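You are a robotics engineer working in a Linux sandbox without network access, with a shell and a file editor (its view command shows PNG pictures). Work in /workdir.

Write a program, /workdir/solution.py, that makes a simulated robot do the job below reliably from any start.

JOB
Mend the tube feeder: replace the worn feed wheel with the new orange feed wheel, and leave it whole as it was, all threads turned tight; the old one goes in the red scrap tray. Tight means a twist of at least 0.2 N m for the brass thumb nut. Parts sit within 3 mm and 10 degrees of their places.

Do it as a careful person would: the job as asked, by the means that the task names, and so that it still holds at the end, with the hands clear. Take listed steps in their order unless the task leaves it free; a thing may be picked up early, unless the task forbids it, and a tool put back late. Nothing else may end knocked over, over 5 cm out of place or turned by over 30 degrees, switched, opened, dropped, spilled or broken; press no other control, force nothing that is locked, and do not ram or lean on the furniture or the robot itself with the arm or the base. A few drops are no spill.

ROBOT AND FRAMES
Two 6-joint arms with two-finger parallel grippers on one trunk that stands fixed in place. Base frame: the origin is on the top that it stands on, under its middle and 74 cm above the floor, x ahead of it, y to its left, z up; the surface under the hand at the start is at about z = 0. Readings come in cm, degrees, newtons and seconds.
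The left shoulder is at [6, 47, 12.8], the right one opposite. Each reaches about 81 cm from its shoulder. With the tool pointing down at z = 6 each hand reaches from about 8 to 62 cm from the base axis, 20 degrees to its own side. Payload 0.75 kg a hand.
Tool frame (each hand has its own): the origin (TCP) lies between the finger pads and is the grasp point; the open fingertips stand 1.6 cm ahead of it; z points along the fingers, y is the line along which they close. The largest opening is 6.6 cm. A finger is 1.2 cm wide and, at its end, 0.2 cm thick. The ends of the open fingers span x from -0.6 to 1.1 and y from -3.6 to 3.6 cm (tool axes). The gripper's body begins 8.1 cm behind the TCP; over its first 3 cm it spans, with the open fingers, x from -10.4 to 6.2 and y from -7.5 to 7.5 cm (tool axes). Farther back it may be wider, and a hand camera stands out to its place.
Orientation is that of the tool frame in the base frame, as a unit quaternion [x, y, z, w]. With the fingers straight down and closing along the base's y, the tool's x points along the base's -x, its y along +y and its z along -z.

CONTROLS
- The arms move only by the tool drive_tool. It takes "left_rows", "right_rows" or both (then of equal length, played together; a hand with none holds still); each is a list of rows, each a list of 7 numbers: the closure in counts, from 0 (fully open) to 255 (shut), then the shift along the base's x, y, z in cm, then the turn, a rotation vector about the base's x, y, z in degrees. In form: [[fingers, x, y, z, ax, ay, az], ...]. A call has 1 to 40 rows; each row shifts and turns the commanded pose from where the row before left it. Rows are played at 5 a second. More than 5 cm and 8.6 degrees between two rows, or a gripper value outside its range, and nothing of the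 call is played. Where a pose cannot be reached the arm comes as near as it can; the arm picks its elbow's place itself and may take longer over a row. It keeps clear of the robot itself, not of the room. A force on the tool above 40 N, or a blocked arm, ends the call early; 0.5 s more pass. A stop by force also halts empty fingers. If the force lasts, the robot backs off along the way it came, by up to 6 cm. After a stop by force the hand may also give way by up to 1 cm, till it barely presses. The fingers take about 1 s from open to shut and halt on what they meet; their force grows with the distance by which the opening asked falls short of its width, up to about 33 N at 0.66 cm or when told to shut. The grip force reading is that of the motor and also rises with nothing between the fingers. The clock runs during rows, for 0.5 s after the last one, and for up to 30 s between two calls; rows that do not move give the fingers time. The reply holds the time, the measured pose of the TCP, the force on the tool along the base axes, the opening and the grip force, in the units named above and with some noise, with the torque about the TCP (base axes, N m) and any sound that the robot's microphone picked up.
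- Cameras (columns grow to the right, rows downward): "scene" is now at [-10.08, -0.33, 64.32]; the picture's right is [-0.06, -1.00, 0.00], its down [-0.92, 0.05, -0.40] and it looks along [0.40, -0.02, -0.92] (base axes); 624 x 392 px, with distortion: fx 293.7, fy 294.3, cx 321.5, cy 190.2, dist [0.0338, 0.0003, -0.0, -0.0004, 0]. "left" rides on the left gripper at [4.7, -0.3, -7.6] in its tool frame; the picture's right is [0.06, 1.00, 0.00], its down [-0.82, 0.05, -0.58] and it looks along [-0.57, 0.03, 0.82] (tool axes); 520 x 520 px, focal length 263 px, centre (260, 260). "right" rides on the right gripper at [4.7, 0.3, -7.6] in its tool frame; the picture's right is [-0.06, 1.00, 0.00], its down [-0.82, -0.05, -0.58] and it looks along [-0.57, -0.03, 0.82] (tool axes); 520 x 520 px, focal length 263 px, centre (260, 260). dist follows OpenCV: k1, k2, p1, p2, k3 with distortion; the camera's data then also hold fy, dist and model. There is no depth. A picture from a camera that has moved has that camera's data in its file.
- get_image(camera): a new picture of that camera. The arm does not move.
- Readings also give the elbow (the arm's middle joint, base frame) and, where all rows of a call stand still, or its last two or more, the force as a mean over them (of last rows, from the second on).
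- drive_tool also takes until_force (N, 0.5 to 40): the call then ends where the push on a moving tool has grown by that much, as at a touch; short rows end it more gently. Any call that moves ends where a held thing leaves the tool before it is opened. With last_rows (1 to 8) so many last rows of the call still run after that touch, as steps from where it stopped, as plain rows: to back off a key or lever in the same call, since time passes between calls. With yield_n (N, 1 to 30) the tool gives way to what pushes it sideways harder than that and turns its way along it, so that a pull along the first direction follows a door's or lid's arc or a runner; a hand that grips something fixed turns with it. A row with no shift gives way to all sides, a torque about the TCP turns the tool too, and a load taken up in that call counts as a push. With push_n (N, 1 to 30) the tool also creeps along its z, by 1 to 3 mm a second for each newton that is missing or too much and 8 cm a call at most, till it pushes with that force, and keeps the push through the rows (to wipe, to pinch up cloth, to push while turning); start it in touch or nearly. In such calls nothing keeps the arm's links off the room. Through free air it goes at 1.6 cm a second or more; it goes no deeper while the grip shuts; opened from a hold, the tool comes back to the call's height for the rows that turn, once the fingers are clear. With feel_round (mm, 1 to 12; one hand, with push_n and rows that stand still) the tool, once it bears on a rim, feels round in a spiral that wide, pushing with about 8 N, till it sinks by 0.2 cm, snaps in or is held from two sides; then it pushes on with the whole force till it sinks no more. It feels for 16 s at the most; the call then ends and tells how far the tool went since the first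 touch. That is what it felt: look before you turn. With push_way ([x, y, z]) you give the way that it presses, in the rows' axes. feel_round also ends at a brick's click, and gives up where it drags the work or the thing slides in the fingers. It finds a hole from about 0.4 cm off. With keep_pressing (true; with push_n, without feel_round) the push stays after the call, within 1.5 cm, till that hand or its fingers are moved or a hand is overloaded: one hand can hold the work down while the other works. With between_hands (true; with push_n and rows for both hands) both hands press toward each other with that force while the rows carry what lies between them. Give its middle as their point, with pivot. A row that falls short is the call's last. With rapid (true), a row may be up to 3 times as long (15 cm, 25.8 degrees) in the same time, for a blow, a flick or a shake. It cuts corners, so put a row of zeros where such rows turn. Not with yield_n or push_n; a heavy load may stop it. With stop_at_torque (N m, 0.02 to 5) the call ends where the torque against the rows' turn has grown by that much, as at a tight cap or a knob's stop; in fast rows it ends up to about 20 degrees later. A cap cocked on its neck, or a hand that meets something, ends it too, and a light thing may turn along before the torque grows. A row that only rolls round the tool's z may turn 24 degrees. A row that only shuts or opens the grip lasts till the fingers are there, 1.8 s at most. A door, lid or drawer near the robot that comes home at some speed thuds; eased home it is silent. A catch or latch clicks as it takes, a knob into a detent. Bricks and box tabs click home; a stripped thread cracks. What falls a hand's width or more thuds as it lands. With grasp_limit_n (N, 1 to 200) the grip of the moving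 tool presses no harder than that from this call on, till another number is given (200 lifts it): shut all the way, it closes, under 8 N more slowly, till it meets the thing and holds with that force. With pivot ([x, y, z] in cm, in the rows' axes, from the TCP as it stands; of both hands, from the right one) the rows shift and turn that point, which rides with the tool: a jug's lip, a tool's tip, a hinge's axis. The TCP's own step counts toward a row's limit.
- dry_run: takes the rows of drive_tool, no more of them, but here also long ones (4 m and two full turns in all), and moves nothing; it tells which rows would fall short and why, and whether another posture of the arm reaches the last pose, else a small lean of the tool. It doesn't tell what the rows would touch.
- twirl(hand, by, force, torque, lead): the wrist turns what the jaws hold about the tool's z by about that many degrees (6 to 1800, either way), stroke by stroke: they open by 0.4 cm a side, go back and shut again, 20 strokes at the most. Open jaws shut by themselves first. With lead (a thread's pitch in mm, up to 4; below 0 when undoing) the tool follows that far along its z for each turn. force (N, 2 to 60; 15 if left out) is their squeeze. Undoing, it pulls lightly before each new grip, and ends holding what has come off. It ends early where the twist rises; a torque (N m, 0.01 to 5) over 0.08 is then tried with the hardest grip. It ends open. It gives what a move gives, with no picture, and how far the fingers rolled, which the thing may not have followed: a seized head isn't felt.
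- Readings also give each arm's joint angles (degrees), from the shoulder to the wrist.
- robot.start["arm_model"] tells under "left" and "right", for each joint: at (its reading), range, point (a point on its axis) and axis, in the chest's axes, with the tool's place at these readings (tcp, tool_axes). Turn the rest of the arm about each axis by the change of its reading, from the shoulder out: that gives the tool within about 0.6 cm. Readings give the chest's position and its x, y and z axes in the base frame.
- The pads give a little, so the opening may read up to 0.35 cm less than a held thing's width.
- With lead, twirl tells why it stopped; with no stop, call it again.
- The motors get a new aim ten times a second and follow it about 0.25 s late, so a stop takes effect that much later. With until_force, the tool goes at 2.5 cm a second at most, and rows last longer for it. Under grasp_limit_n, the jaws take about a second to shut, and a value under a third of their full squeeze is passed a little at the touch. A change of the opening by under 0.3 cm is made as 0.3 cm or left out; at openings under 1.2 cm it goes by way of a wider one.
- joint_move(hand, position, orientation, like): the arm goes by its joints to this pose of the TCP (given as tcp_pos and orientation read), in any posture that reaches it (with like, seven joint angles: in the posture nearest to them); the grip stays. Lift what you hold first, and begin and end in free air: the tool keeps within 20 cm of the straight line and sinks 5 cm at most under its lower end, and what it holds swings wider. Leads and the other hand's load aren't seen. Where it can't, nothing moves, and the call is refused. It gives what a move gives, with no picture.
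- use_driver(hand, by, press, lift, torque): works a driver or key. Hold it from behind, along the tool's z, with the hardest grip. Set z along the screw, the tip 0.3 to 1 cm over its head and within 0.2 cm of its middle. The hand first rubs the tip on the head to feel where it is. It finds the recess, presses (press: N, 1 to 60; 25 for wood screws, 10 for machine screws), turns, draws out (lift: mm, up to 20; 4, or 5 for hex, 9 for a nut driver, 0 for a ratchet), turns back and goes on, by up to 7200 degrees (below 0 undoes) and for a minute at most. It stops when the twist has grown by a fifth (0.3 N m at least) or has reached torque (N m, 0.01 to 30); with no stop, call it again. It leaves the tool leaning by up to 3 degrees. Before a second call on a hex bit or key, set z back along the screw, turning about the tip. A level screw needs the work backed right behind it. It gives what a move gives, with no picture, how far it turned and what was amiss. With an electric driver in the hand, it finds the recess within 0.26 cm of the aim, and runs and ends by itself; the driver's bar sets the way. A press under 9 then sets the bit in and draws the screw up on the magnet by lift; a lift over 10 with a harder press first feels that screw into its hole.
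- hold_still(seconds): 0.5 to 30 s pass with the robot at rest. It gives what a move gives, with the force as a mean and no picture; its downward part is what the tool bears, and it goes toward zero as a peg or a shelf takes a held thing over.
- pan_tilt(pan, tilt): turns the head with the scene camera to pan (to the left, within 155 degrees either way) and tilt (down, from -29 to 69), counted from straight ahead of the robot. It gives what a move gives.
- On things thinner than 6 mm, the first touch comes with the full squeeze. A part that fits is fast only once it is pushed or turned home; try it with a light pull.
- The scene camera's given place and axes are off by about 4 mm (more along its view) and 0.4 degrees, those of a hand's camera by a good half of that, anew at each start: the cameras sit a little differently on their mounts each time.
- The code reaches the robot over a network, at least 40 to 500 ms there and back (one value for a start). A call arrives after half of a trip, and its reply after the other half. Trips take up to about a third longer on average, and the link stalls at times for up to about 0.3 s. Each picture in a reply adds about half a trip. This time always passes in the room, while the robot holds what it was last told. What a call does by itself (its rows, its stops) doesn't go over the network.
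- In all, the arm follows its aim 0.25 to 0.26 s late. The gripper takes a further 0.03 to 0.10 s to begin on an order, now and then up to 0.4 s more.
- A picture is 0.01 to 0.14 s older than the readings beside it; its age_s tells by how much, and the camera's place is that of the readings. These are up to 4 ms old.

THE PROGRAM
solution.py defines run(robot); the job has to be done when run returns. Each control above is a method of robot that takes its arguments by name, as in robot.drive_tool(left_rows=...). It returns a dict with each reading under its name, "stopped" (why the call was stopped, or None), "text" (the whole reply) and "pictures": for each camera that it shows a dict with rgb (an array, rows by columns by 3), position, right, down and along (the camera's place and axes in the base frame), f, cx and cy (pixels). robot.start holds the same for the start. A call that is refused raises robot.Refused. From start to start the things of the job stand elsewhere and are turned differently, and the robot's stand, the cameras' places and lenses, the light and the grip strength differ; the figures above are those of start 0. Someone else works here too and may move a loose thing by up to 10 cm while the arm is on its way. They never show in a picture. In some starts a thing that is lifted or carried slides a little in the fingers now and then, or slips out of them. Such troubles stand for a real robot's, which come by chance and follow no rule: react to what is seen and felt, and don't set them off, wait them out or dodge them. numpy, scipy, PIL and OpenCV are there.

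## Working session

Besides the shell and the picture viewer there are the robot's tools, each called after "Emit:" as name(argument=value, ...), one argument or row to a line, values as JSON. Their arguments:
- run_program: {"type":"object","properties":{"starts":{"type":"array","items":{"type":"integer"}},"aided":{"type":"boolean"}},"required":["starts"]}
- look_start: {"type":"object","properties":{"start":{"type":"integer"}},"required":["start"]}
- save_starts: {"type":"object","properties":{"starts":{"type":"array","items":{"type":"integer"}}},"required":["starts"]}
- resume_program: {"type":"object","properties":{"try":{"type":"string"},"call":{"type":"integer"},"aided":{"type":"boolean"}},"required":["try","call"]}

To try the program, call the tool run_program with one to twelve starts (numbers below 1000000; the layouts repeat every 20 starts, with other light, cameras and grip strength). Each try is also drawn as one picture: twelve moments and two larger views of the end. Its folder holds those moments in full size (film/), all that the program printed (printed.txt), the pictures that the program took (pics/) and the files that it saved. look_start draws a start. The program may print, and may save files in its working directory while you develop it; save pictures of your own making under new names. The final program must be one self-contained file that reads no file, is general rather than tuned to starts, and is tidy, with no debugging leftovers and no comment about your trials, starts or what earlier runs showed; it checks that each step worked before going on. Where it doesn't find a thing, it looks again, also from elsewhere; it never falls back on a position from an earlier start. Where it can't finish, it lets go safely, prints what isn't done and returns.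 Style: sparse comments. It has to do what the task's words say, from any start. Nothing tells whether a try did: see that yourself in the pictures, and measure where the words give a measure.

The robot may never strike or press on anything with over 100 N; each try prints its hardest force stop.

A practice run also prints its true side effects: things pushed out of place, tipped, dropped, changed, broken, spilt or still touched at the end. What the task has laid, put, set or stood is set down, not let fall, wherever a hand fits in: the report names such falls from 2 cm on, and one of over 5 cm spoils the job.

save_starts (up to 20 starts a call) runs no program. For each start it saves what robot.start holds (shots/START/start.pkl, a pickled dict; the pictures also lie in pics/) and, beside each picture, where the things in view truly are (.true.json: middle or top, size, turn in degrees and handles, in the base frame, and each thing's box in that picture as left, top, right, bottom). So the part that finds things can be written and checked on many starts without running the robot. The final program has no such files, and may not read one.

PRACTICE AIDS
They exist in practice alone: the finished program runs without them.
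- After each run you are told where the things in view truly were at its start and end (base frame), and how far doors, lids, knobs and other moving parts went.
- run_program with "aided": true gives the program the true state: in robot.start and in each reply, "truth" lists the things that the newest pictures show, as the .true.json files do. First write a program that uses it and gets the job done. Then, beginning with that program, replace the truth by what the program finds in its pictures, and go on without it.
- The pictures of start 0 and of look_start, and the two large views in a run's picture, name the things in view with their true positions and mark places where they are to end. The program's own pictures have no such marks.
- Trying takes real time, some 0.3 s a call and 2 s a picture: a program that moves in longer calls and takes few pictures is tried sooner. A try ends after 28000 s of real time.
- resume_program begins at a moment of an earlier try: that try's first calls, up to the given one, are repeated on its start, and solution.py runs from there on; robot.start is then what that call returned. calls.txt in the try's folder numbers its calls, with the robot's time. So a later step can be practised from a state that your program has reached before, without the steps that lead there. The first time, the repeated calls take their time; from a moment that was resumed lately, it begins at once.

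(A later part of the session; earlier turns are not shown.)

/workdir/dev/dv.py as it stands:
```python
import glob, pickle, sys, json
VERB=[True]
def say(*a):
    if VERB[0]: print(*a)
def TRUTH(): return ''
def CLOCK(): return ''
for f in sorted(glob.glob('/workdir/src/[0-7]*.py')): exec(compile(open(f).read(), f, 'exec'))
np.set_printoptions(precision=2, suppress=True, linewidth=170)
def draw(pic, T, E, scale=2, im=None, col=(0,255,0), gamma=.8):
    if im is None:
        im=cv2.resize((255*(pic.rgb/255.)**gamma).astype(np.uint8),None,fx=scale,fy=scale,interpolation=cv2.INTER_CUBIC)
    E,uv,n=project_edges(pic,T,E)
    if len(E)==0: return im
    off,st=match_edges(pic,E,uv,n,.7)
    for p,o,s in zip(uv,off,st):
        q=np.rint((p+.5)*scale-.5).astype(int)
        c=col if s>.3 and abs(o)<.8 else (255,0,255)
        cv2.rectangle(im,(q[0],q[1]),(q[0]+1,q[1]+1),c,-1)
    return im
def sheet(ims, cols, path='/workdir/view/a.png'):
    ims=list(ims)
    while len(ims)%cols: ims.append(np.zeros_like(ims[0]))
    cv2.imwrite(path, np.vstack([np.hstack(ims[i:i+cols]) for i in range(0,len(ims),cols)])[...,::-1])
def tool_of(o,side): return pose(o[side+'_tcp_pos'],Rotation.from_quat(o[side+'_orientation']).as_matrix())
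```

Emit:
run_program(
  starts=[64,65,66,67,68,69,70,71,72,73,74,75],
)

```text
start 64: the program ran to its end; ended at 1235 s after 813 calls; force stops 0; side effects: none; picture: runs/022_start64/film.png
truly, at the start (base frame, cm): orange feed wheel middle [12.6, 0.5, 1.0], turned -32.0 degrees; orange feed wheel middle [23.0, 2.7, 6.6], turned -90.0 degrees; bearing bridge middle [23.0, 5.0, 9.8], turned -90.0 degrees; brass thumb nut middle [23.0, 13.0, 11.3], turned -90.0 degrees; brass thumb nut middle [23.0, -3.0, 11.3], turned -90.0 degrees; worn feed wheel middle [23.0, 7.3, 6.6], turned -90.0 degrees; scrap top [25.0, -22.0, 0.4], turned -90.0 degrees; leaflet middle [49.8, 13.2, 13.3], turned -106.0 degrees; red scrap tray middle [25.0, -22.0, 1.5], turned -90.0 degrees
truly, at the end (base frame, cm): orange feed wheel middle [23.0, 7.3, 6.6], turned 30.0 degrees; orange feed wheel middle [23.0, 2.7, 6.6], turned -90.0 degrees; bearing bridge middle [23.0, 5.0, 9.8], turned -90.0 degrees; brass thumb nut middle [23.0, 13.0, 11.3], turned 65.0 degrees; brass thumb nut middle [23.0, -3.0, 11.3], turned -17.0 degrees; worn feed wheel middle [25.2, -21.9, 1.4], turned -119.0 degrees; scrap top [25.0, -22.0, 0.4], turned -90.0 degrees; red scrap tray middle [25.0, -22.0, 1.5], turned -90.0 degrees; leaflet middle [49.8, 13.2, 13.3], turned -106.0 degrees
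Trying the right thumb nut again: it slipped out of the fingers.
Trying the spacer again: it slipped out of the fingers.
The feeder is mended.

start 65: the program ran to its end; ended at 1008 s after 676 calls; force stops 0; side effects: none; picture: runs/022_start65/film.png
truly, at the start (base frame, cm): orange feed wheel middle [16.9, 3.9, 1.0], turned 175.0 degrees; orange feed wheel middle [28.0, -7.3, 6.6], turned -90.0 degrees; bearing bridge middle [28.0, -5.0, 9.8], turned -90.0 degrees; brass thumb nut middle [28.0, 3.0, 11.3], turned -90.0 degrees; brass thumb nut middle [28.0, -13.0, 11.3], turned -90.0 degrees; worn feed wheel middle [28.0, -2.7, 6.6], turned -90.0 degrees; scrap top [30.0, -32.0, 0.4], turned -90.0 degrees; red scrap tray middle [30.0, -32.0, 1.5], turned -90.0 degrees; leaflet middle [54.8, -18.7, 13.3], turned -91.0 degrees
truly, at the end (base frame, cm): orange feed wheel middle [28.0, -2.7, 6.6], turned 91.0 degrees; orange feed wheel middle [28.0, -7.3, 6.6], turned -90.0 degrees; bearing bridge middle [28.0, -5.0, 9.8], turned -90.0 degrees; brass thumb nut middle [28.0, 3.0, 11.3], turned 63.0 degrees; brass thumb nut middle [28.0, -13.0, 11.3], turned 55.0 degrees; worn feed wheel middle [29.8, -32.1, 1.4], turned -147.0 degrees; scrap top [30.0, -32.1, 0.4], turned -90.0 degrees; red scrap tray middle [30.0, -32.1, 1.5], turned -90.0 degrees; leaflet middle [54.8, -18.7, 13.3], turned -91.0 degrees
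The feeder is mended.

start 66: the program ran to its end; ended at 1002 s after 627 calls; force stops 0; side effects: none; picture: runs/022_start66/film.png
truly, at the start (base frame, cm): orange feed wheel middle [3.7, 30.9, 1.0], turned -66.0 degrees; orange feed wheel middle [13.0, 7.7, 6.6], turned -90.0 degrees; bearing bridge middle [13.0, 10.0, 9.8], turned -90.0 degrees; brass thumb nut middle [13.0, 18.0, 11.3], turned -90.0 degrees; brass thumb nut middle [13.0, 2.0, 11.3], turned -90.0 degrees; worn feed wheel middle [13.0, 12.3, 6.6], turned -90.0 degrees; scrap top [15.0, -17.0, 0.4], turned -90.0 degrees; leaflet middle [34.9, 13.4, 13.3], turned -84.0 degrees
truly, at the end (base frame, cm): orange feed wheel middle [13.0, 12.3, 6.6], turned -91.0 degrees; orange feed wheel middle [13.0, 7.7, 6.6], turned -90.0 degrees; bearing bridge middle [13.0, 10.0, 9.8], turned -90.0 degrees; brass thumb nut middle [13.0, 18.0, 11.3], turned 51.0 degrees; brass thumb nut middle [13.0, 2.0, 11.3], turned 45.0 degrees; worn feed wheel middle [14.4, -16.6, 1.4], turned -106.0 degrees; scrap top [14.3, -16.6, 0.4], turned -90.0 degrees; red scrap tray middle [14.3, -16.6, 1.5], turned -90.0 degrees; leaflet middle [34.9, 13.4, 13.3], turned -84.0 degrees
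The feeder is mended.

start 67: the program ran to its end; ended at 1027 s after 622 calls; force stops 0; side effects: none; picture: runs/022_start67/film.png
truly, at the start (base frame, cm): orange feed wheel middle [26.3, 29.2, 1.0], turned -11.0 degrees; orange feed wheel middle [28.0, -7.3, 6.6], turned -90.0 degrees; bearing bridge middle [28.0, -5.0, 9.8], turned -90.0 degrees; brass thumb nut middle [28.0, 3.0, 11.3], turned -90.0 degrees; brass thumb nut middle [28.0, -13.0, 11.3], turned -90.0 degrees; worn feed wheel middle [28.0, -2.7, 6.6], turned -90.0 degrees; scrap top [30.0, -32.0, 0.4], turned -90.0 degrees; red scrap tray middle [30.0, -32.0, 1.5], turned -90.0 degrees; leaflet middle [63.2, -2.2, 13.3], turned -73.0 degrees
truly, at the end (base frame, cm): orange feed wheel middle [28.0, -2.7, 6.6], turned -90.0 degrees; orange feed wheel middle [28.0, -7.3, 6.6], turned -90.0 degrees; bearing bridge middle [28.0, -5.0, 9.8], turned -90.0 degrees; brass thumb nut middle [28.0, 3.0, 11.3], turned 66.0 degrees; brass thumb nut middle [28.0, -13.0, 11.3], turned 7.0 degrees; worn feed wheel middle [30.2, -32.0, 1.4], turned -150.0 degrees; scrap top [30.0, -32.0, 0.4], turned -90.0 degrees; red scrap tray middle [30.0, -32.0, 1.5], turned -90.0 degrees
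The feeder is mended.

start 68: the program ran to its end; ended at 1069 s after 654 calls; force stops 0; side effects: none; picture: runs/022_start68/film.png
truly, at the start (base frame, cm): orange feed wheel middle [14.3, 23.4, 1.0], turned -117.0 degrees; orange feed wheel middle [18.0, 2.7, 6.6], turned -90.0 degrees; bearing bridge middle [18.0, 5.0, 9.8], turned -90.0 degrees; brass thumb nut middle [18.0, 13.0, 11.3], turned -90.0 degrees; brass thumb nut middle [18.0, -3.0, 11.3], turned -90.0 degrees; worn feed wheel middle [18.0, 7.3, 6.6], turned -90.0 degrees; scrap top [20.0, -22.0, 0.4], turned -90.0 degrees; leaflet middle [49.0, -6.1, 13.3], turned -95.0 degrees; red scrap tray middle [20.0, -22.0, 1.5], turned -90.0 degrees
truly, at the end (base frame, cm): orange feed wheel middle [18.0, 7.3, 6.6], turned -90.0 degrees; orange feed wheel middle [18.0, 2.7, 6.6], turned -90.0 degrees; bearing bridge middle [18.0, 5.0, 9.8], turned -90.0 degrees; brass thumb nut middle [18.0, 13.0, 11.3], turned 55.0 degrees; brass thumb nut middle [18.0, -3.0, 11.3], turned 120.0 degrees; worn feed wheel middle [19.9, -22.1, 1.4], turned -120.0 degrees; scrap top [20.0, -22.0, 0.4], turned -90.0 degrees; red scrap tray middle [20.0, -22.0, 1.5], turned -90.0 degrees; leaflet middle [49.0, -6.1, 13.3], turned -95.0 degrees
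The feeder is mended.

start 69: the program ran to its end; ended at 1116 s after 615 calls; force stops 0; side effects: none; picture: runs/022_start69/film.png
truly, at the start (base frame, cm): orange feed wheel middle [22.0, 29.0, 1.0], turned -60.0 degrees; orange feed wheel middle [23.0, 2.7, 6.6], turned -90.0 degrees; bearing bridge middle [23.0, 5.0, 9.8], turned -90.0 degrees; brass thumb nut middle [23.0, 13.0, 11.3], turned -90.0 degrees; brass thumb nut middle [23.0, -3.0, 11.3], turned -90.0 degrees; worn feed wheel middle [23.0, 7.3, 6.6], turned -90.0 degrees; scrap top [25.0, -22.0, 0.4], turned -90.0 degrees; leaflet middle [52.8, -5.6, 13.3], turned -86.0 degrees; red scrap tray middle [25.0, -22.0, 1.5], turned -90.0 degrees
truly, at the end (base frame, cm): orange feed wheel middle [23.0, 7.3, 6.6], turned -90.0 degrees; orange feed wheel middle [23.0, 2.7, 6.6], turned -90.0 degrees; bearing bridge middle [23.0, 5.0, 9.8], turned -90.0 degrees; brass thumb nut middle [23.0, 13.0, 11.3], turned 53.0 degrees; brass thumb nut middle [23.0, -3.0, 11.3], turned 36.0 degrees; worn feed wheel middle [25.1, -21.9, 1.4], turned -135.0 degrees; scrap top [25.0, -22.0, 0.4], turned -90.0 degrees; red scrap tray middle [25.0, -22.0, 1.5], turned -90.0 degrees
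Trying the right thumb nut again: it slipped out of the fingers.
The feeder is mended.

start 70: the program ran to its end; ended at 1075 s after 625 calls; force stops 0; side effects: none; picture: runs/022_start70/film.png
truly, at the start (base frame, cm): orange feed wheel middle [30.8, 23.2, 1.0], turned 100.0 degrees; orange feed wheel middle [28.0, -2.3, 6.6], turned -90.0 degrees; bearing bridge middle [28.0, 0.0, 9.8], turned -90.0 degrees; brass thumb nut middle [28.0, 8.0, 11.3], turned -90.0 degrees; brass thumb nut middle [28.0, -8.0, 11.3], turned -90.0 degrees; worn feed wheel middle [28.0, 2.3, 6.6], turned -90.0 degrees; scrap top [30.0, -27.0, 0.4], turned -90.0 degrees; leaflet middle [54.6, 12.9, 13.3], turned -71.0 degrees; red scrap tray middle [30.0, -27.0, 1.5], turned -90.0 degrees
truly, at the end (base frame, cm): orange feed wheel middle [28.0, 2.3, 6.6], turned 30.0 degrees; black spacer middle [28.0, 2.3, 8.4], turned -104.0 degrees; orange feed wheel middle [28.0, -2.3, 6.6], turned -90.0 degrees; bearing bridge middle [28.0, 0.0, 9.8], turned -90.0 degrees; brass thumb nut middle [28.0, 8.0, 11.3], turned 48.0 degrees; brass thumb nut middle [28.0, -8.0, 11.3], turned 32.0 degrees; worn feed wheel middle [30.2, -26.9, 1.4], turned -135.0 degrees; scrap top [30.0, -27.0, 0.4], turned -90.0 degrees; red scrap tray middle [30.0, -27.0, 1.5], turned -90.0 degrees; leaflet middle [54.6, 12.9, 13.3], turned -71.0 degrees
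The feeder is mended.

start 71: the program ran to its end; ended at 940 s after 615 calls; force stops 0; side effects: none; picture: runs/022_start71/film.png
truly, at the start (base frame, cm): orange feed wheel middle [7.7, 30.9, 1.0], turned 76.0 degrees; orange feed wheel middle [13.0, 2.7, 6.6], turned -90.0 degrees; bearing bridge middle [13.0, 5.0, 9.8], turned -90.0 degrees; brass thumb nut middle [13.0, 13.0, 11.3], turned -90.0 degrees; brass thumb nut middle [13.0, -3.0, 11.3], turned -90.0 degrees; worn feed wheel middle [13.0, 7.3, 6.6], turned -90.0 degrees; scrap top [15.0, -22.0, 0.4], turned -90.0 degrees; leaflet middle [47.0, 13.0, 13.3], turned -82.0 degrees; red scrap tray middle [15.0, -22.0, 1.5], turned -90.0 degrees
truly, at the end (base frame, cm): orange feed wheel middle [13.0, 7.3, 6.6], turned 90.0 degrees; orange feed wheel middle [13.0, 2.7, 6.6], turned -90.0 degrees; bearing bridge middle [13.0, 5.0, 9.8], turned -90.0 degrees; brass thumb nut middle [13.0, 13.0, 11.3], turned 52.0 degrees; brass thumb nut middle [13.0, -3.0, 11.3], turned 50.0 degrees; worn feed wheel middle [15.1, -21.8, 1.4], turned -104.0 degrees; scrap top [15.0, -22.0, 0.4], turned -90.0 degrees; red scrap tray middle [15.0, -22.0, 1.5], turned -90.0 degrees; leaflet middle [47.0, 13.0, 13.3], turned -82.0 degrees
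The feeder is mended.

start 72: the program ran to its end; ended at 1117 s after 633 calls; force stops 0; side effects: none; picture: runs/022_start72/film.png
truly, at the start (base frame, cm): orange feed wheel middle [18.5, 17.6, 1.0], turned 43.0 degrees; orange feed wheel middle [23.0, -2.3, 6.6], turned -90.0 degrees; bearing bridge middle [23.0, 0.0, 9.8], turned -90.0 degrees; brass thumb nut middle [23.0, 8.0, 11.3], turned -90.0 degrees; brass thumb nut middle [23.0, -8.0, 11.3], turned -90.0 degrees; worn feed wheel middle [23.0, 2.3, 6.6], turned -90.0 degrees; scrap top [25.0, -27.0, 0.4], turned -90.0 degrees; leaflet middle [42.9, 7.1, 13.3], turned -79.0 degrees; red scrap tray middle [25.0, -27.0, 1.5], turned -90.0 degrees
truly, at the end (base frame, cm): orange feed wheel middle [23.0, 2.3, 6.6], turned -31.0 degrees; orange feed wheel middle [23.0, -2.3, 6.6], turned -90.0 degrees; bearing bridge middle [23.0, 0.0, 9.8], turned -90.0 degrees; brass thumb nut middle [23.0, 8.0, 11.3], turned 68.0 degrees; brass thumb nut middle [23.0, -8.0, 11.3], turned 47.0 degrees; worn feed wheel middle [25.1, -26.9, 1.4], turned -135.0 degrees; scrap top [25.0, -27.0, 0.4], turned -90.0 degrees; red scrap tray middle [25.0, -27.0, 1.5], turned -90.0 degrees; leaflet middle [42.9, 7.1, 13.3], turned -79.0 degrees
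The feeder is mended.

start 73: the program ran to its end; ended at 1218 s after 771 calls; force stops 0; side effects: none; picture: runs/022_start73/film.png
truly, at the start (base frame, cm): orange feed wheel middle [32.9, 6.0, 1.0], turned 1.0 degrees; orange feed wheel middle [18.0, 2.7, 6.6], turned -90.0 degrees; bearing bridge middle [18.0, 5.0, 9.8], turned -90.0 degrees; brass thumb nut middle [18.0, 13.0, 11.3], turned -90.0 degrees; brass thumb nut middle [18.0, -3.0, 11.3], turned -90.0 degrees; worn feed wheel middle [18.0, 7.3, 6.6], turned -90.0 degrees; scrap top [20.0, -22.0, 0.4], turned -90.0 degrees; leaflet middle [47.2, 9.6, 13.3], turned -92.0 degrees; red scrap tray middle [20.0, -22.0, 1.5], turned -90.0 degrees
truly, at the end (base frame, cm): orange feed wheel middle [18.0, 7.3, 6.6], turned 30.0 degrees; orange feed wheel middle [18.0, 2.7, 6.6], turned -90.0 degrees; bearing bridge middle [18.0, 5.0, 9.8], turned -90.0 degrees; brass thumb nut middle [18.0, 13.0, 11.3], turned 54.0 degrees; brass thumb nut middle [24.4, -3.9, 1.0], turned -82.0 degrees; worn feed wheel middle [20.1, -21.7, 1.4], turned -120.0 degrees; scrap top [20.0, -22.0, 0.4], turned -90.0 degrees; red scrap tray middle [20.0, -22.0, 1.5], turned -90.0 degrees; leaflet middle [47.2, 9.6, 13.3], turned -92.0 degrees
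Trying the right thumb nut again: it slipped out of the fingers.
Trying the right thumb nut again: no hand gets at the right thumb nut.
Trying the right thumb nut again: no hand gets at the right thumb nut.
Trying the right thumb nut again: no hand gets at the right thumb nut.
Trying the right thumb nut again: no hand gets at the right thumb nut.
Trying the right thumb nut again: no hand gets at the right thumb nut.
Going on without the right thumb nut: the right thumb nut is nowhere to be seen.
Not done: the right thumb nut is not fitted.
The job is not done.

start 74: the program ran to its end; ended at 911 s after 620 calls; force stops 0; side effects: none; picture: runs/022_start74/film.png
truly, at the start (base frame, cm): orange feed wheel middle [18.5, 5.9, 1.0], turned 26.0 degrees; orange feed wheel middle [28.0, -7.3, 6.6], turned -90.0 degrees; bearing bridge middle [28.0, -5.0, 9.8], turned -90.0 degrees; brass thumb nut middle [28.0, 3.0, 11.3], turned -90.0 degrees; brass thumb nut middle [28.0, -13.0, 11.3], turned -90.0 degrees; worn feed wheel middle [28.0, -2.7, 6.6], turned -90.0 degrees; scrap top [30.0, -32.0, 0.4], turned -90.0 degrees; red scrap tray middle [30.0, -32.0, 1.5], turned -90.0 degrees; leaflet middle [56.8, 0.8, 13.3], turned -92.0 degrees
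truly, at the end (base frame, cm): orange feed wheel middle [28.0, -2.7, 6.6], turned -31.0 degrees; orange feed wheel middle [28.0, -7.3, 6.6], turned -90.0 degrees; bearing bridge middle [28.0, -5.0, 9.8], turned -90.0 degrees; brass thumb nut middle [28.0, 3.0, 11.3], turned 40.0 degrees; brass thumb nut middle [28.0, -13.0, 11.3], turned 52.0 degrees; worn feed wheel middle [29.9, -32.1, 1.4], turned -150.0 degrees; scrap top [30.0, -32.1, 0.4], turned -90.0 degrees; red scrap tray middle [30.0, -32.1, 1.5], turned -90.0 degrees
The feeder is mended.

start 75: the program ran to its end; ended at 1005 s after 616 calls; force stops 0; side effects: none; picture: runs/022_start75/film.png
truly, at the start (base frame, cm): orange feed wheel middle [35.6, 7.9, 1.0], turned -176.0 degrees; orange feed wheel middle [23.0, 2.7, 6.6], turned -90.0 degrees; bearing bridge middle [23.0, 5.0, 9.8], turned -90.0 degrees; brass thumb nut middle [23.0, 13.0, 11.3], turned -90.0 degrees; brass thumb nut middle [23.0, -3.0, 11.3], turned -90.0 degrees; worn feed wheel middle [23.0, 7.3, 6.6], turned -90.0 degrees; scrap top [25.0, -22.0, 0.4], turned -90.0 degrees; leaflet middle [52.3, 4.2, 13.3], turned -82.0 degrees; red scrap tray middle [25.0, -22.0, 1.5], turned -90.0 degrees
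truly, at the end (base frame, cm): orange feed wheel middle [23.0, 7.3, 6.6], turned -150.0 degrees; orange feed wheel middle [23.0, 2.7, 6.6], turned -90.0 degrees; bearing bridge middle [23.0, 5.0, 9.8], turned -90.0 degrees; brass thumb nut middle [23.0, 13.0, 11.3], turned 61.0 degrees; brass thumb nut middle [23.0, -3.0, 11.3], turned 54.0 degrees; worn feed wheel middle [25.1, -21.9, 1.4], turned -120.0 degrees; scrap top [25.0, -22.0, 0.4], turned -90.0 degrees; red scrap tray middle [25.0, -22.0, 1.5], turned -90.0 degrees
The feeder is mended.
```

```bash
cd /workdir && n=$(grep -n "TROUBLE" runs/022_start73/log.txt | head -1 | cut -d: -f1); sed -n "$((n-5)),$((n+110))p" runs/022_start73/log.txt | grep -v "  lower\|  find\|on pin\|stock" | cut -c1-200 | head -70; cat dev/rep.py dev/show.py
```

```text
[442 p84] note right thumb nut table 0.0 [29.98 -7.96  1.15] 60 0
[447 p85] held right thumb nut 0.87 61 [-0.13 -0.01  1.33] change [-0.07 -0.01  0.06 -0.09 -1.25 -0.  ] 2.7
[447 p85] look right True 0.99 59 [-0.    0.01  0.06  0.2  -0.19 -0.04] at [ 11.81 -13.49   6.01] 60 
[449 p85] travel right [18.34 -2.59 14.53] 165 via [30. -8.  6.] [25.6 -6.   6. ] [25.6 -6.  15.5] [18.3 -2.6 15.5]
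[450 p85] drive_tool STOPPED stopped in row 24 (right hand): the held thing left the tool; the commanded pose is now the measured one
[450 p85] TROUBLE it slipped out of the fingers 
[450 p85] ==== bring right thumb nut hand -> feeder robot 668s real 1064s
[452 p85] travel right [ 20. -35.  26.] 0 via [24.3 -5.4 26. ] [ 20. -35.  26.]
[455 p87]   fallen brass 0.0 0.72/0.94/32/52 0.69/0.95/26/90 0.68/0.95/26/90 0.33/0.92/35/50 0.70/0.97/27/94 0.70/0.97/27/95 [24.27 -3.12  1.29]
[455 p87]   fallen brass 5.0 0.65/0.95/22/90 0.63/0.80/35/52 0.62/0.89/23/90 0.66/0.97/22/94 0.65/0.84/35/49 0.63/0.93/22/95 [21.31 -3.04  6.38]
[455 p87]   fallen brass 10.3 0.61/0.70/50/52 0.60/0.70/48/52 0.59/0.71/42/52 0.67/0.76/54/47 0.69/0.78/55/46 0.56/0.68/41/47 [18.63 -2.77 11.6 ]
[455 p87] sightings [(np.float64(0.34), 0.0), (np.float64(0.08), 5.0), (np.float64(0.69), 10.3)]
[455 p87] search right thumb nut [18.67 -2.69 11.53] 
[458 p87] travel left [18.67  0.91 20.53] -90 via [19.9 35.3 26.7] [18.7  0.9 26.7]
[460 p88] look left True 0.84 155 [ 0.03  0.05 -0.03 -0.08  0.19  0.15] at [ 0.27 -4.42 20.07] -90 
[460 p88]   fallen brass 0.0 0.84/0.78/101/179 0.51/0.65/35/89 0.49/0.57/48/52 0.85/0.79/102/177 0.53/0.66/37/88 0.51/0.58/50/49 [24.65 -3.43  0.93]
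[460 p88]   fallen brass 5.0 0.24/0.32/29/90 0.24/0.32/29/90 0.22/0.32/22/90 0.20/0.25/36/91 0.24/0.32/29/92 0.31/0.41/30/99 [22.75 -1.46  6.42]
[460 p88]   fallen brass 0.77 0.52/0.96/10/52 0.23/0.41/12/90 0.23/0.40/13/90 0.27/0.38/25/47 0.28/0.47/14/96 0.06/0.16/3/89 [22.59 -2.84  2.06]
[460 p88] sightings [(np.float64(0.84), 0.0), (np.float64(0.42), 0.77)]
[460 p88] note right thumb nut astray 0.0 [24.65 -3.43  0.93] 165 180
[460 p88] TROUBLE no hand gets at the right thumb nut 
[460 p88] ==== bring right thumb nut lost -> feeder robot 686s real 1088s
[461 p88] travel left [20. 35. 26.] 0 via [18.4  1.  26. ] [20. 35. 26.]
[464 p90]   fallen brass 0.0 0.73/0.93/36/52 0.72/0.94/32/52 0.69/0.96/26/90 0.34/0.96/34/52 0.71/0.91/34/49 0.71/0.97/27/94 [24.24 -3.61  1.29]
[464 p90]   fallen brass 5.0 0.64/0.94/22/90 0.62/0.89/24/90 0.62/0.80/33/52 0.65/0.96/22/94 0.64/0.93/22/95 0.66/0.84/35/48 [21.31 -3.03  6.38]
[464 p90]   fallen brass 10.3 0.59/0.68/49/52 0.59/0.68/48/52 0.57/0.70/41/52 0.64/0.73/52/46 0.65/0.73/52/47 0.53/0.65/40/47 [18.7  -2.6  11.61]
[464 p90] sightings [(np.float64(0.27), 0.0), (np.float64(0.08), 5.0), (np.float64(0.59), 10.3)]
[464 p90] search right thumb nut [18.7  -2.6  11.61] 
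[467 p90] travel left [18.7   1.   20.61] -90 via [19.9 35.2 26.4] [18.7  1.  26.4]
[469 p91] look left True 0.83 152 [ 0.02 -0.04  0.02  0.21 -0.04  0.12] at [-0.02 -4.51 20.43] -90 
[469 p91]   fallen brass 0.0 0.85/0.80/98/179 0.47/0.56/45/52 0.47/0.56/44/52 0.86/0.81/99/177 0.50/0.58/49/48 0.51/0.59/48/48 [24.62 -3.44  0.93]
[469 p91]   fallen brass 5.0 0.26/0.34/32/90 0.25/0.33/30/90 0.23/0.31/29/90 0.24/0.32/30/92 0.22/0.30/28/92 0.25/0.33/31/91 [22.72 -1.4   6.43]
[469 p91] sightings [(np.float64(0.77), 0.0)]
[469 p91] note right thumb nut astray 0.0 [24.62 -3.44  0.93] 165 180
[469 p91] TROUBLE no hand gets at the right thumb nut 
[469 p91] ==== bring right thumb nut lost -> feeder robot 703s real 1112s
[470 p91] travel left [20. 35. 26.] 0 via [18.1  1.  26. ] [20. 35. 26.]
[473 p93]   fallen brass 0.0 0.72/0.95/32/52 0.69/0.96/26/90 0.69/0.95/26/90 0.71/0.92/34/49 0.70/0.97/27/94 0.71/0.97/27/94 [24.27 -3.12  1.29]
[473 p93]   fallen brass 5.0 0.65/0.95/22/90 0.64/0.81/36/52 0.62/0.89/24/90 0.66/0.97/22/94 0.66/0.84/35/48 0.63/0.93/22/95 [21.31 -3.04  6.38]
[473 p93]   fallen brass 10.3 0.61/0.70/50/52 0.60/0.70/48/52 0.59/0.71/42/52 0.69/0.77/55/46 0.69/0.77/54/46 0.56/0.68/41/48 [18.63 -2.77 11.6 ]
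[473 p93] sightings [(np.float64(0.18), 0.0), (np.float64(0.08), 5.0), (np.float64(0.69), 10.3)]
[473 p93] search right thumb nut [18.65 -2.75 11.53] 
[476 p93] travel left [18.65  0.85 20.53] -90 via [19.6 35.2 26.3] [18.7  0.8 26.3]
[478 p94] look left True 0.81 148 [ 0.03 -0.03 -0.03  0.09  0.17  0.06] at [ 0.21 -4.61 20.2 ] -90 
[478 p94]   fallen brass 0.0 0.83/0.78/99/179 0.57/0.64/56/0 0.46/0.54/46/52 0.84/0.78/99/177 0.61/0.67/56/0 0.48/0.56/48/49 [24.66 -3.42  0.94]
[478 p94]   fallen brass 5.0 0.24/0.33/30/90 0.24/0.32/30/90 0.22/0.32/22/90 0.27/0.35/32/90 0.25/0.33/31/90 0.31/0.42/30/100 [22.77 -1.5   6.41]
[478 p94]   fallen brass 0.77 0.27/0.45/13/90 0.27/0.46/12/52 0.23/0.37/16/89 0.30/0.50/14/95 0.26/0.44/12/51 0.25/0.40/16/87 [22.68 -2.98  2.17]
[478 p94] sightings [(np.float64(0.67), 0.0)]
[478 p94] note right thumb nut astray 0.0 [24.66 -3.42  0.94] 165 180
[478 p94] TROUBLE no hand gets at the right thumb nut 
# rebuild a Job from a recorded view; rep(run,i) -> (job, arm, view)
exec(open('/workdir/dev/tray1.py').read().split("if __name__")[0])
class Fake:
    class Refused(Exception): pass
    def __init__(s,st): s.start=st
    def dry_run(s,**k): return {'text':'every row is in reach'}
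_L={}
def rep(run,i):
    get=_L.setdefault(run,load(run)); pic,v,o=get(i); k=i
    while v is None: k-=1; v=get(k)[1]
    j=Job(Fake(pickle.load(open(f'/workdir/shots/{int(run.split("start")[1])%20}/start.pkl','rb'))))
    j.feeder=v['feeder']; j.good=-SHAFT; j.parts=whole_feeder(j.good); j.parts.append(Part("new wheel",WHEEL,j.parts[-1].home)); j.leaflet=v.get('leaflet'); j.head=v.get('head',pose())
    for p,(n,w,pl,h) in zip(j.parts+[j.tray],v['parts']): p.where,p.place,p.held,p.handled=w,pl,h,h is not None
    for a in j.arms: a.mount=v['mount']
    arm=[a for a in j.arms if a.side==v['side']][0]
    j.truth=o.get('truth')
    if k!=i: return j,None,View(pic,pic.given@j.head)
    mask_fingers(pic,v['mount'],v['width'])
    return j,arm,View(pic,v['tool']@v['mount'])
import sys,glob,cv2,numpy as np
run=sys.argv[1]; sel=sys.argv[2]; cols=int(sys.argv[3]) if len(sys.argv)>3 else 3
crop=eval(sys.argv[4]) if len(sys.argv)>4 else (0,520,0,520,1)
fs=[f for f in sorted(glob.glob(f'/workdir/runs/{run}/pics/*.png'),key=lambda f:int(f.split('/')[-1].split('_')[0])) if not f.split('/')[-1].startswith('000')]
print(len(fs)); idx=eval(sel); ims=[]
for i in idx:
    im=cv2.imread(fs[i])
    if 'scene' in fs[i]: im=cv2.resize(im[:,116:508],(520,520))
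    else: im=im[::-1,::-1]
    im=im[crop[0]:crop[1],crop[2]:crop[3]]; im=cv2.resize((255*(im/255.)**.8).astype(np.uint8),None,fx=crop[4],fy=crop[4],interpolation=cv2.INTER_CUBIC if crop[4]>1 else cv2.INTER_AREA)
    cv2.putText(im,f'{i}:'+fs[i].split('/')[-1][:-4],(4,16),0,.5,(0,255,255)); ims.append(im)
while len(ims)%cols: ims.append(0*ims[0])
cv2.imwrite('/workdir/view/a.png',np.vstack([np.hstack(ims[i:i+cols]) for i in range(0,len(ims),cols)]))
```

View /workdir/runs/022_start73/film.png

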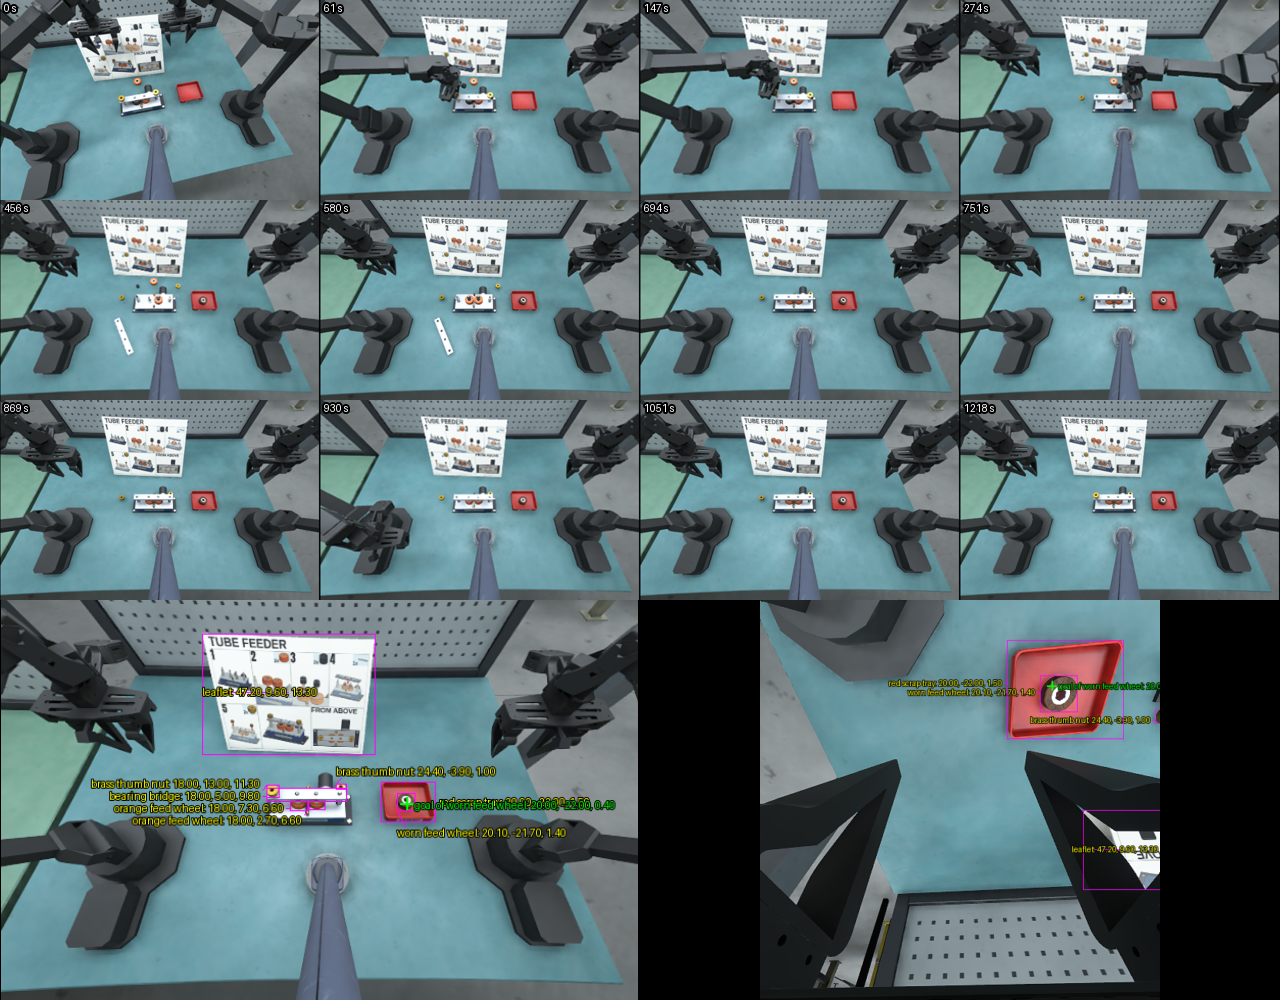

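```bash
cd /workdir && python3 dev/show.py 022_start73 "[88,91]" 2; cat dev/tray1.py | head -30; grep -n "TROUBLE\|search\|note" runs/022_start73/log.txt | sed -n 18,70p | cut -c1-120
```

```text
144
exec(open('/workdir/dev/dv.py').read())
def load(run):
    log,views=pickle.load(open(f'/workdir/runs/{run}/log.pkl','rb'))
    fs=[f for f in sorted(glob.glob(f'/workdir/runs/{run}/pics/*.png'),key=lambda f:int(f.split('/')[-1].split('_')[0])) if not f.split('/')[-1].startswith('000')]
    ims=[l for l in log if l[0]=='get_image']
    def get(i):
        n,k,o,p=ims[i]; d=dict(p[k['camera']]); d['rgb']=cv2.imread(fs[i])[...,::-1]
        return Picture(d),views.get(i),o
    return get
if __name__=='__main__':
  out=[]
  for run,idx in (('010_start1',(45,46,47)),('010_start18',(53,54,55))):
    get=load(run)
    for i in idx:
        pic,v,o=get(i); mask_fingers(pic,v['mount'],v['width'])
        t=[t for t in o['truth'] if t['name']=='red scrap tray'][0]; 
        if i==idx[0]: print(t)
        for n,w,pl,h in v['parts']:
            if n==v['held']: mask_out(pic,inv(v['mount'])@h,WORN.hull,3)
        view=View(pic,v['tool']@v['mount'])
        T=pose(t['centre'])
        fit=view.fit(tray_edges,T,(1,1,.25,1,1,10),(14,10,7,4,2.5,1.5,1,.7))
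        print(i,fit.share,fit.count,gap_between(T,fit.pose))
        out.append(draw(pic,inv(view.cam)@fit.pose,tray_edges(None),1))
  sheet(out,3)
601:[439 p83] note right thumb nut table 0.0 [29.95 -7.92  1.1 ] 60 0
605:[442 p84] note right thumb nut table 0.0 [29.98 -7.96  1.15] 60 0
610:[450 p85] TROUBLE it slipped out of the fingers 
634:[455 p87] search right thumb nut [18.67 -2.69 11.53] 
646:[460 p88] note right thumb nut astray 0.0 [24.65 -3.43  0.93] 165 180
647:[460 p88] TROUBLE no hand gets at the right thumb nut 
671:[464 p90] search right thumb nut [18.7  -2.6  11.61] 
682:[469 p91] note right thumb nut astray 0.0 [24.62 -3.44  0.93] 165 180
683:[469 p91] TROUBLE no hand gets at the right thumb nut 
707:[473 p93] search right thumb nut [18.65 -2.75 11.53] 
719:[478 p94] note right thumb nut astray 0.0 [24.66 -3.42  0.94] 165 180
720:[478 p94] TROUBLE no hand gets at the right thumb nut 
744:[482 p96] search right thumb nut [18.64 -2.76 11.6 ] 
755:[487 p97] note right thumb nut astray 0.0 [24.62 -3.42  0.92] 165 180
756:[487 p97] TROUBLE no hand gets at the right thumb nut 
780:[491 p99] search right thumb nut [18.64 -2.77 11.6 ] 
791:[496 p100] note right thumb nut astray 0.0 [24.65 -3.42  0.91] 165 180
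792:[496 p100] TROUBLE no hand gets at the right thumb nut 
816:[500 p102] search right thumb nut [18.63 -2.77 11.6 ] 
828:[505 p103] search right thumb nut [24.2 -3.5  1. ] 
838:[511 p104] search right thumb nut [21.15 11.47  6.  ] 
847:[516 p105] search right thumb nut [21.19 -0.53  6.  ] 
858:[521 p106] search right thumb nut [15.15 11.45  6.  ] 
868:[526 p107] search right thumb nut [15.19 -0.55  6.  ] 
878:[531 p108] search right thumb nut [27.15 11.49  1.  ] 
887:[536 p109] search right thumb nut [27.2  -5.51  1.  ] 
898:[543 p110] search right thumb nut [18.11 21.46  1.  ] 
908:[550 p111] search right thumb nut [ 18.22 -10.54   1.  ] 
948:[568 p115] search right thumb nut [21.93 -3.6   6.  ] 
960:[575 p116] search right thumb nut [ 2. 12.  1.] 
969:[580 p117] search right thumb nut [22. 12.  1.] 
978:[585 p118] search right thumb nut [42. 12.  1.] 
987:[590 p119] search right thumb nut [ 2. 32.  1.] 
996:[595 p120] search right thumb nut [22. 32.  1.] 
1005:[600 p121] search right thumb nut [42. 32.  1.] 
1014:[605 p122] search right thumb nut [ 2. 55.  1.] 
1017:[610 p122] search right thumb nut [22. 55.  1.] 
1027:[617 p123] search right thumb nut [42. 55.  1.] 
1036:[622 p124] search right thumb nut [  2. -12.   1.] 
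1046:[629 p125] search right thumb nut [ 22. -12.   1.] 
1057:[634 p126] search right thumb nut [ 42. -12.   1.] 
1066:[639 p127] search right thumb nut [  2. -32.   1.] 
1075:[644 p128] search right thumb nut [ 22. -32.   1.] 
1084:[649 p129] search right thumb nut [ 42. -32.   1.] 
1093:[654 p130] search right thumb nut [  2. -55.   1.] 
1096:[659 p130] search right thumb nut [ 22. -55.   1.] 
1106:[666 p131] search right thumb nut [ 42. -55.   1.] 
1134:[679 p134] note left thumb nut table 0.0 [22.03 24.01  1.1 ] -60 0
1138:[685 p135] note left thumb nut table 0.0 [22.04 24.01  1.1 ] -60 0
1142:[687 p136] note left thumb nut table 0.0 [22.01 24.01  1.07] -60 0
```

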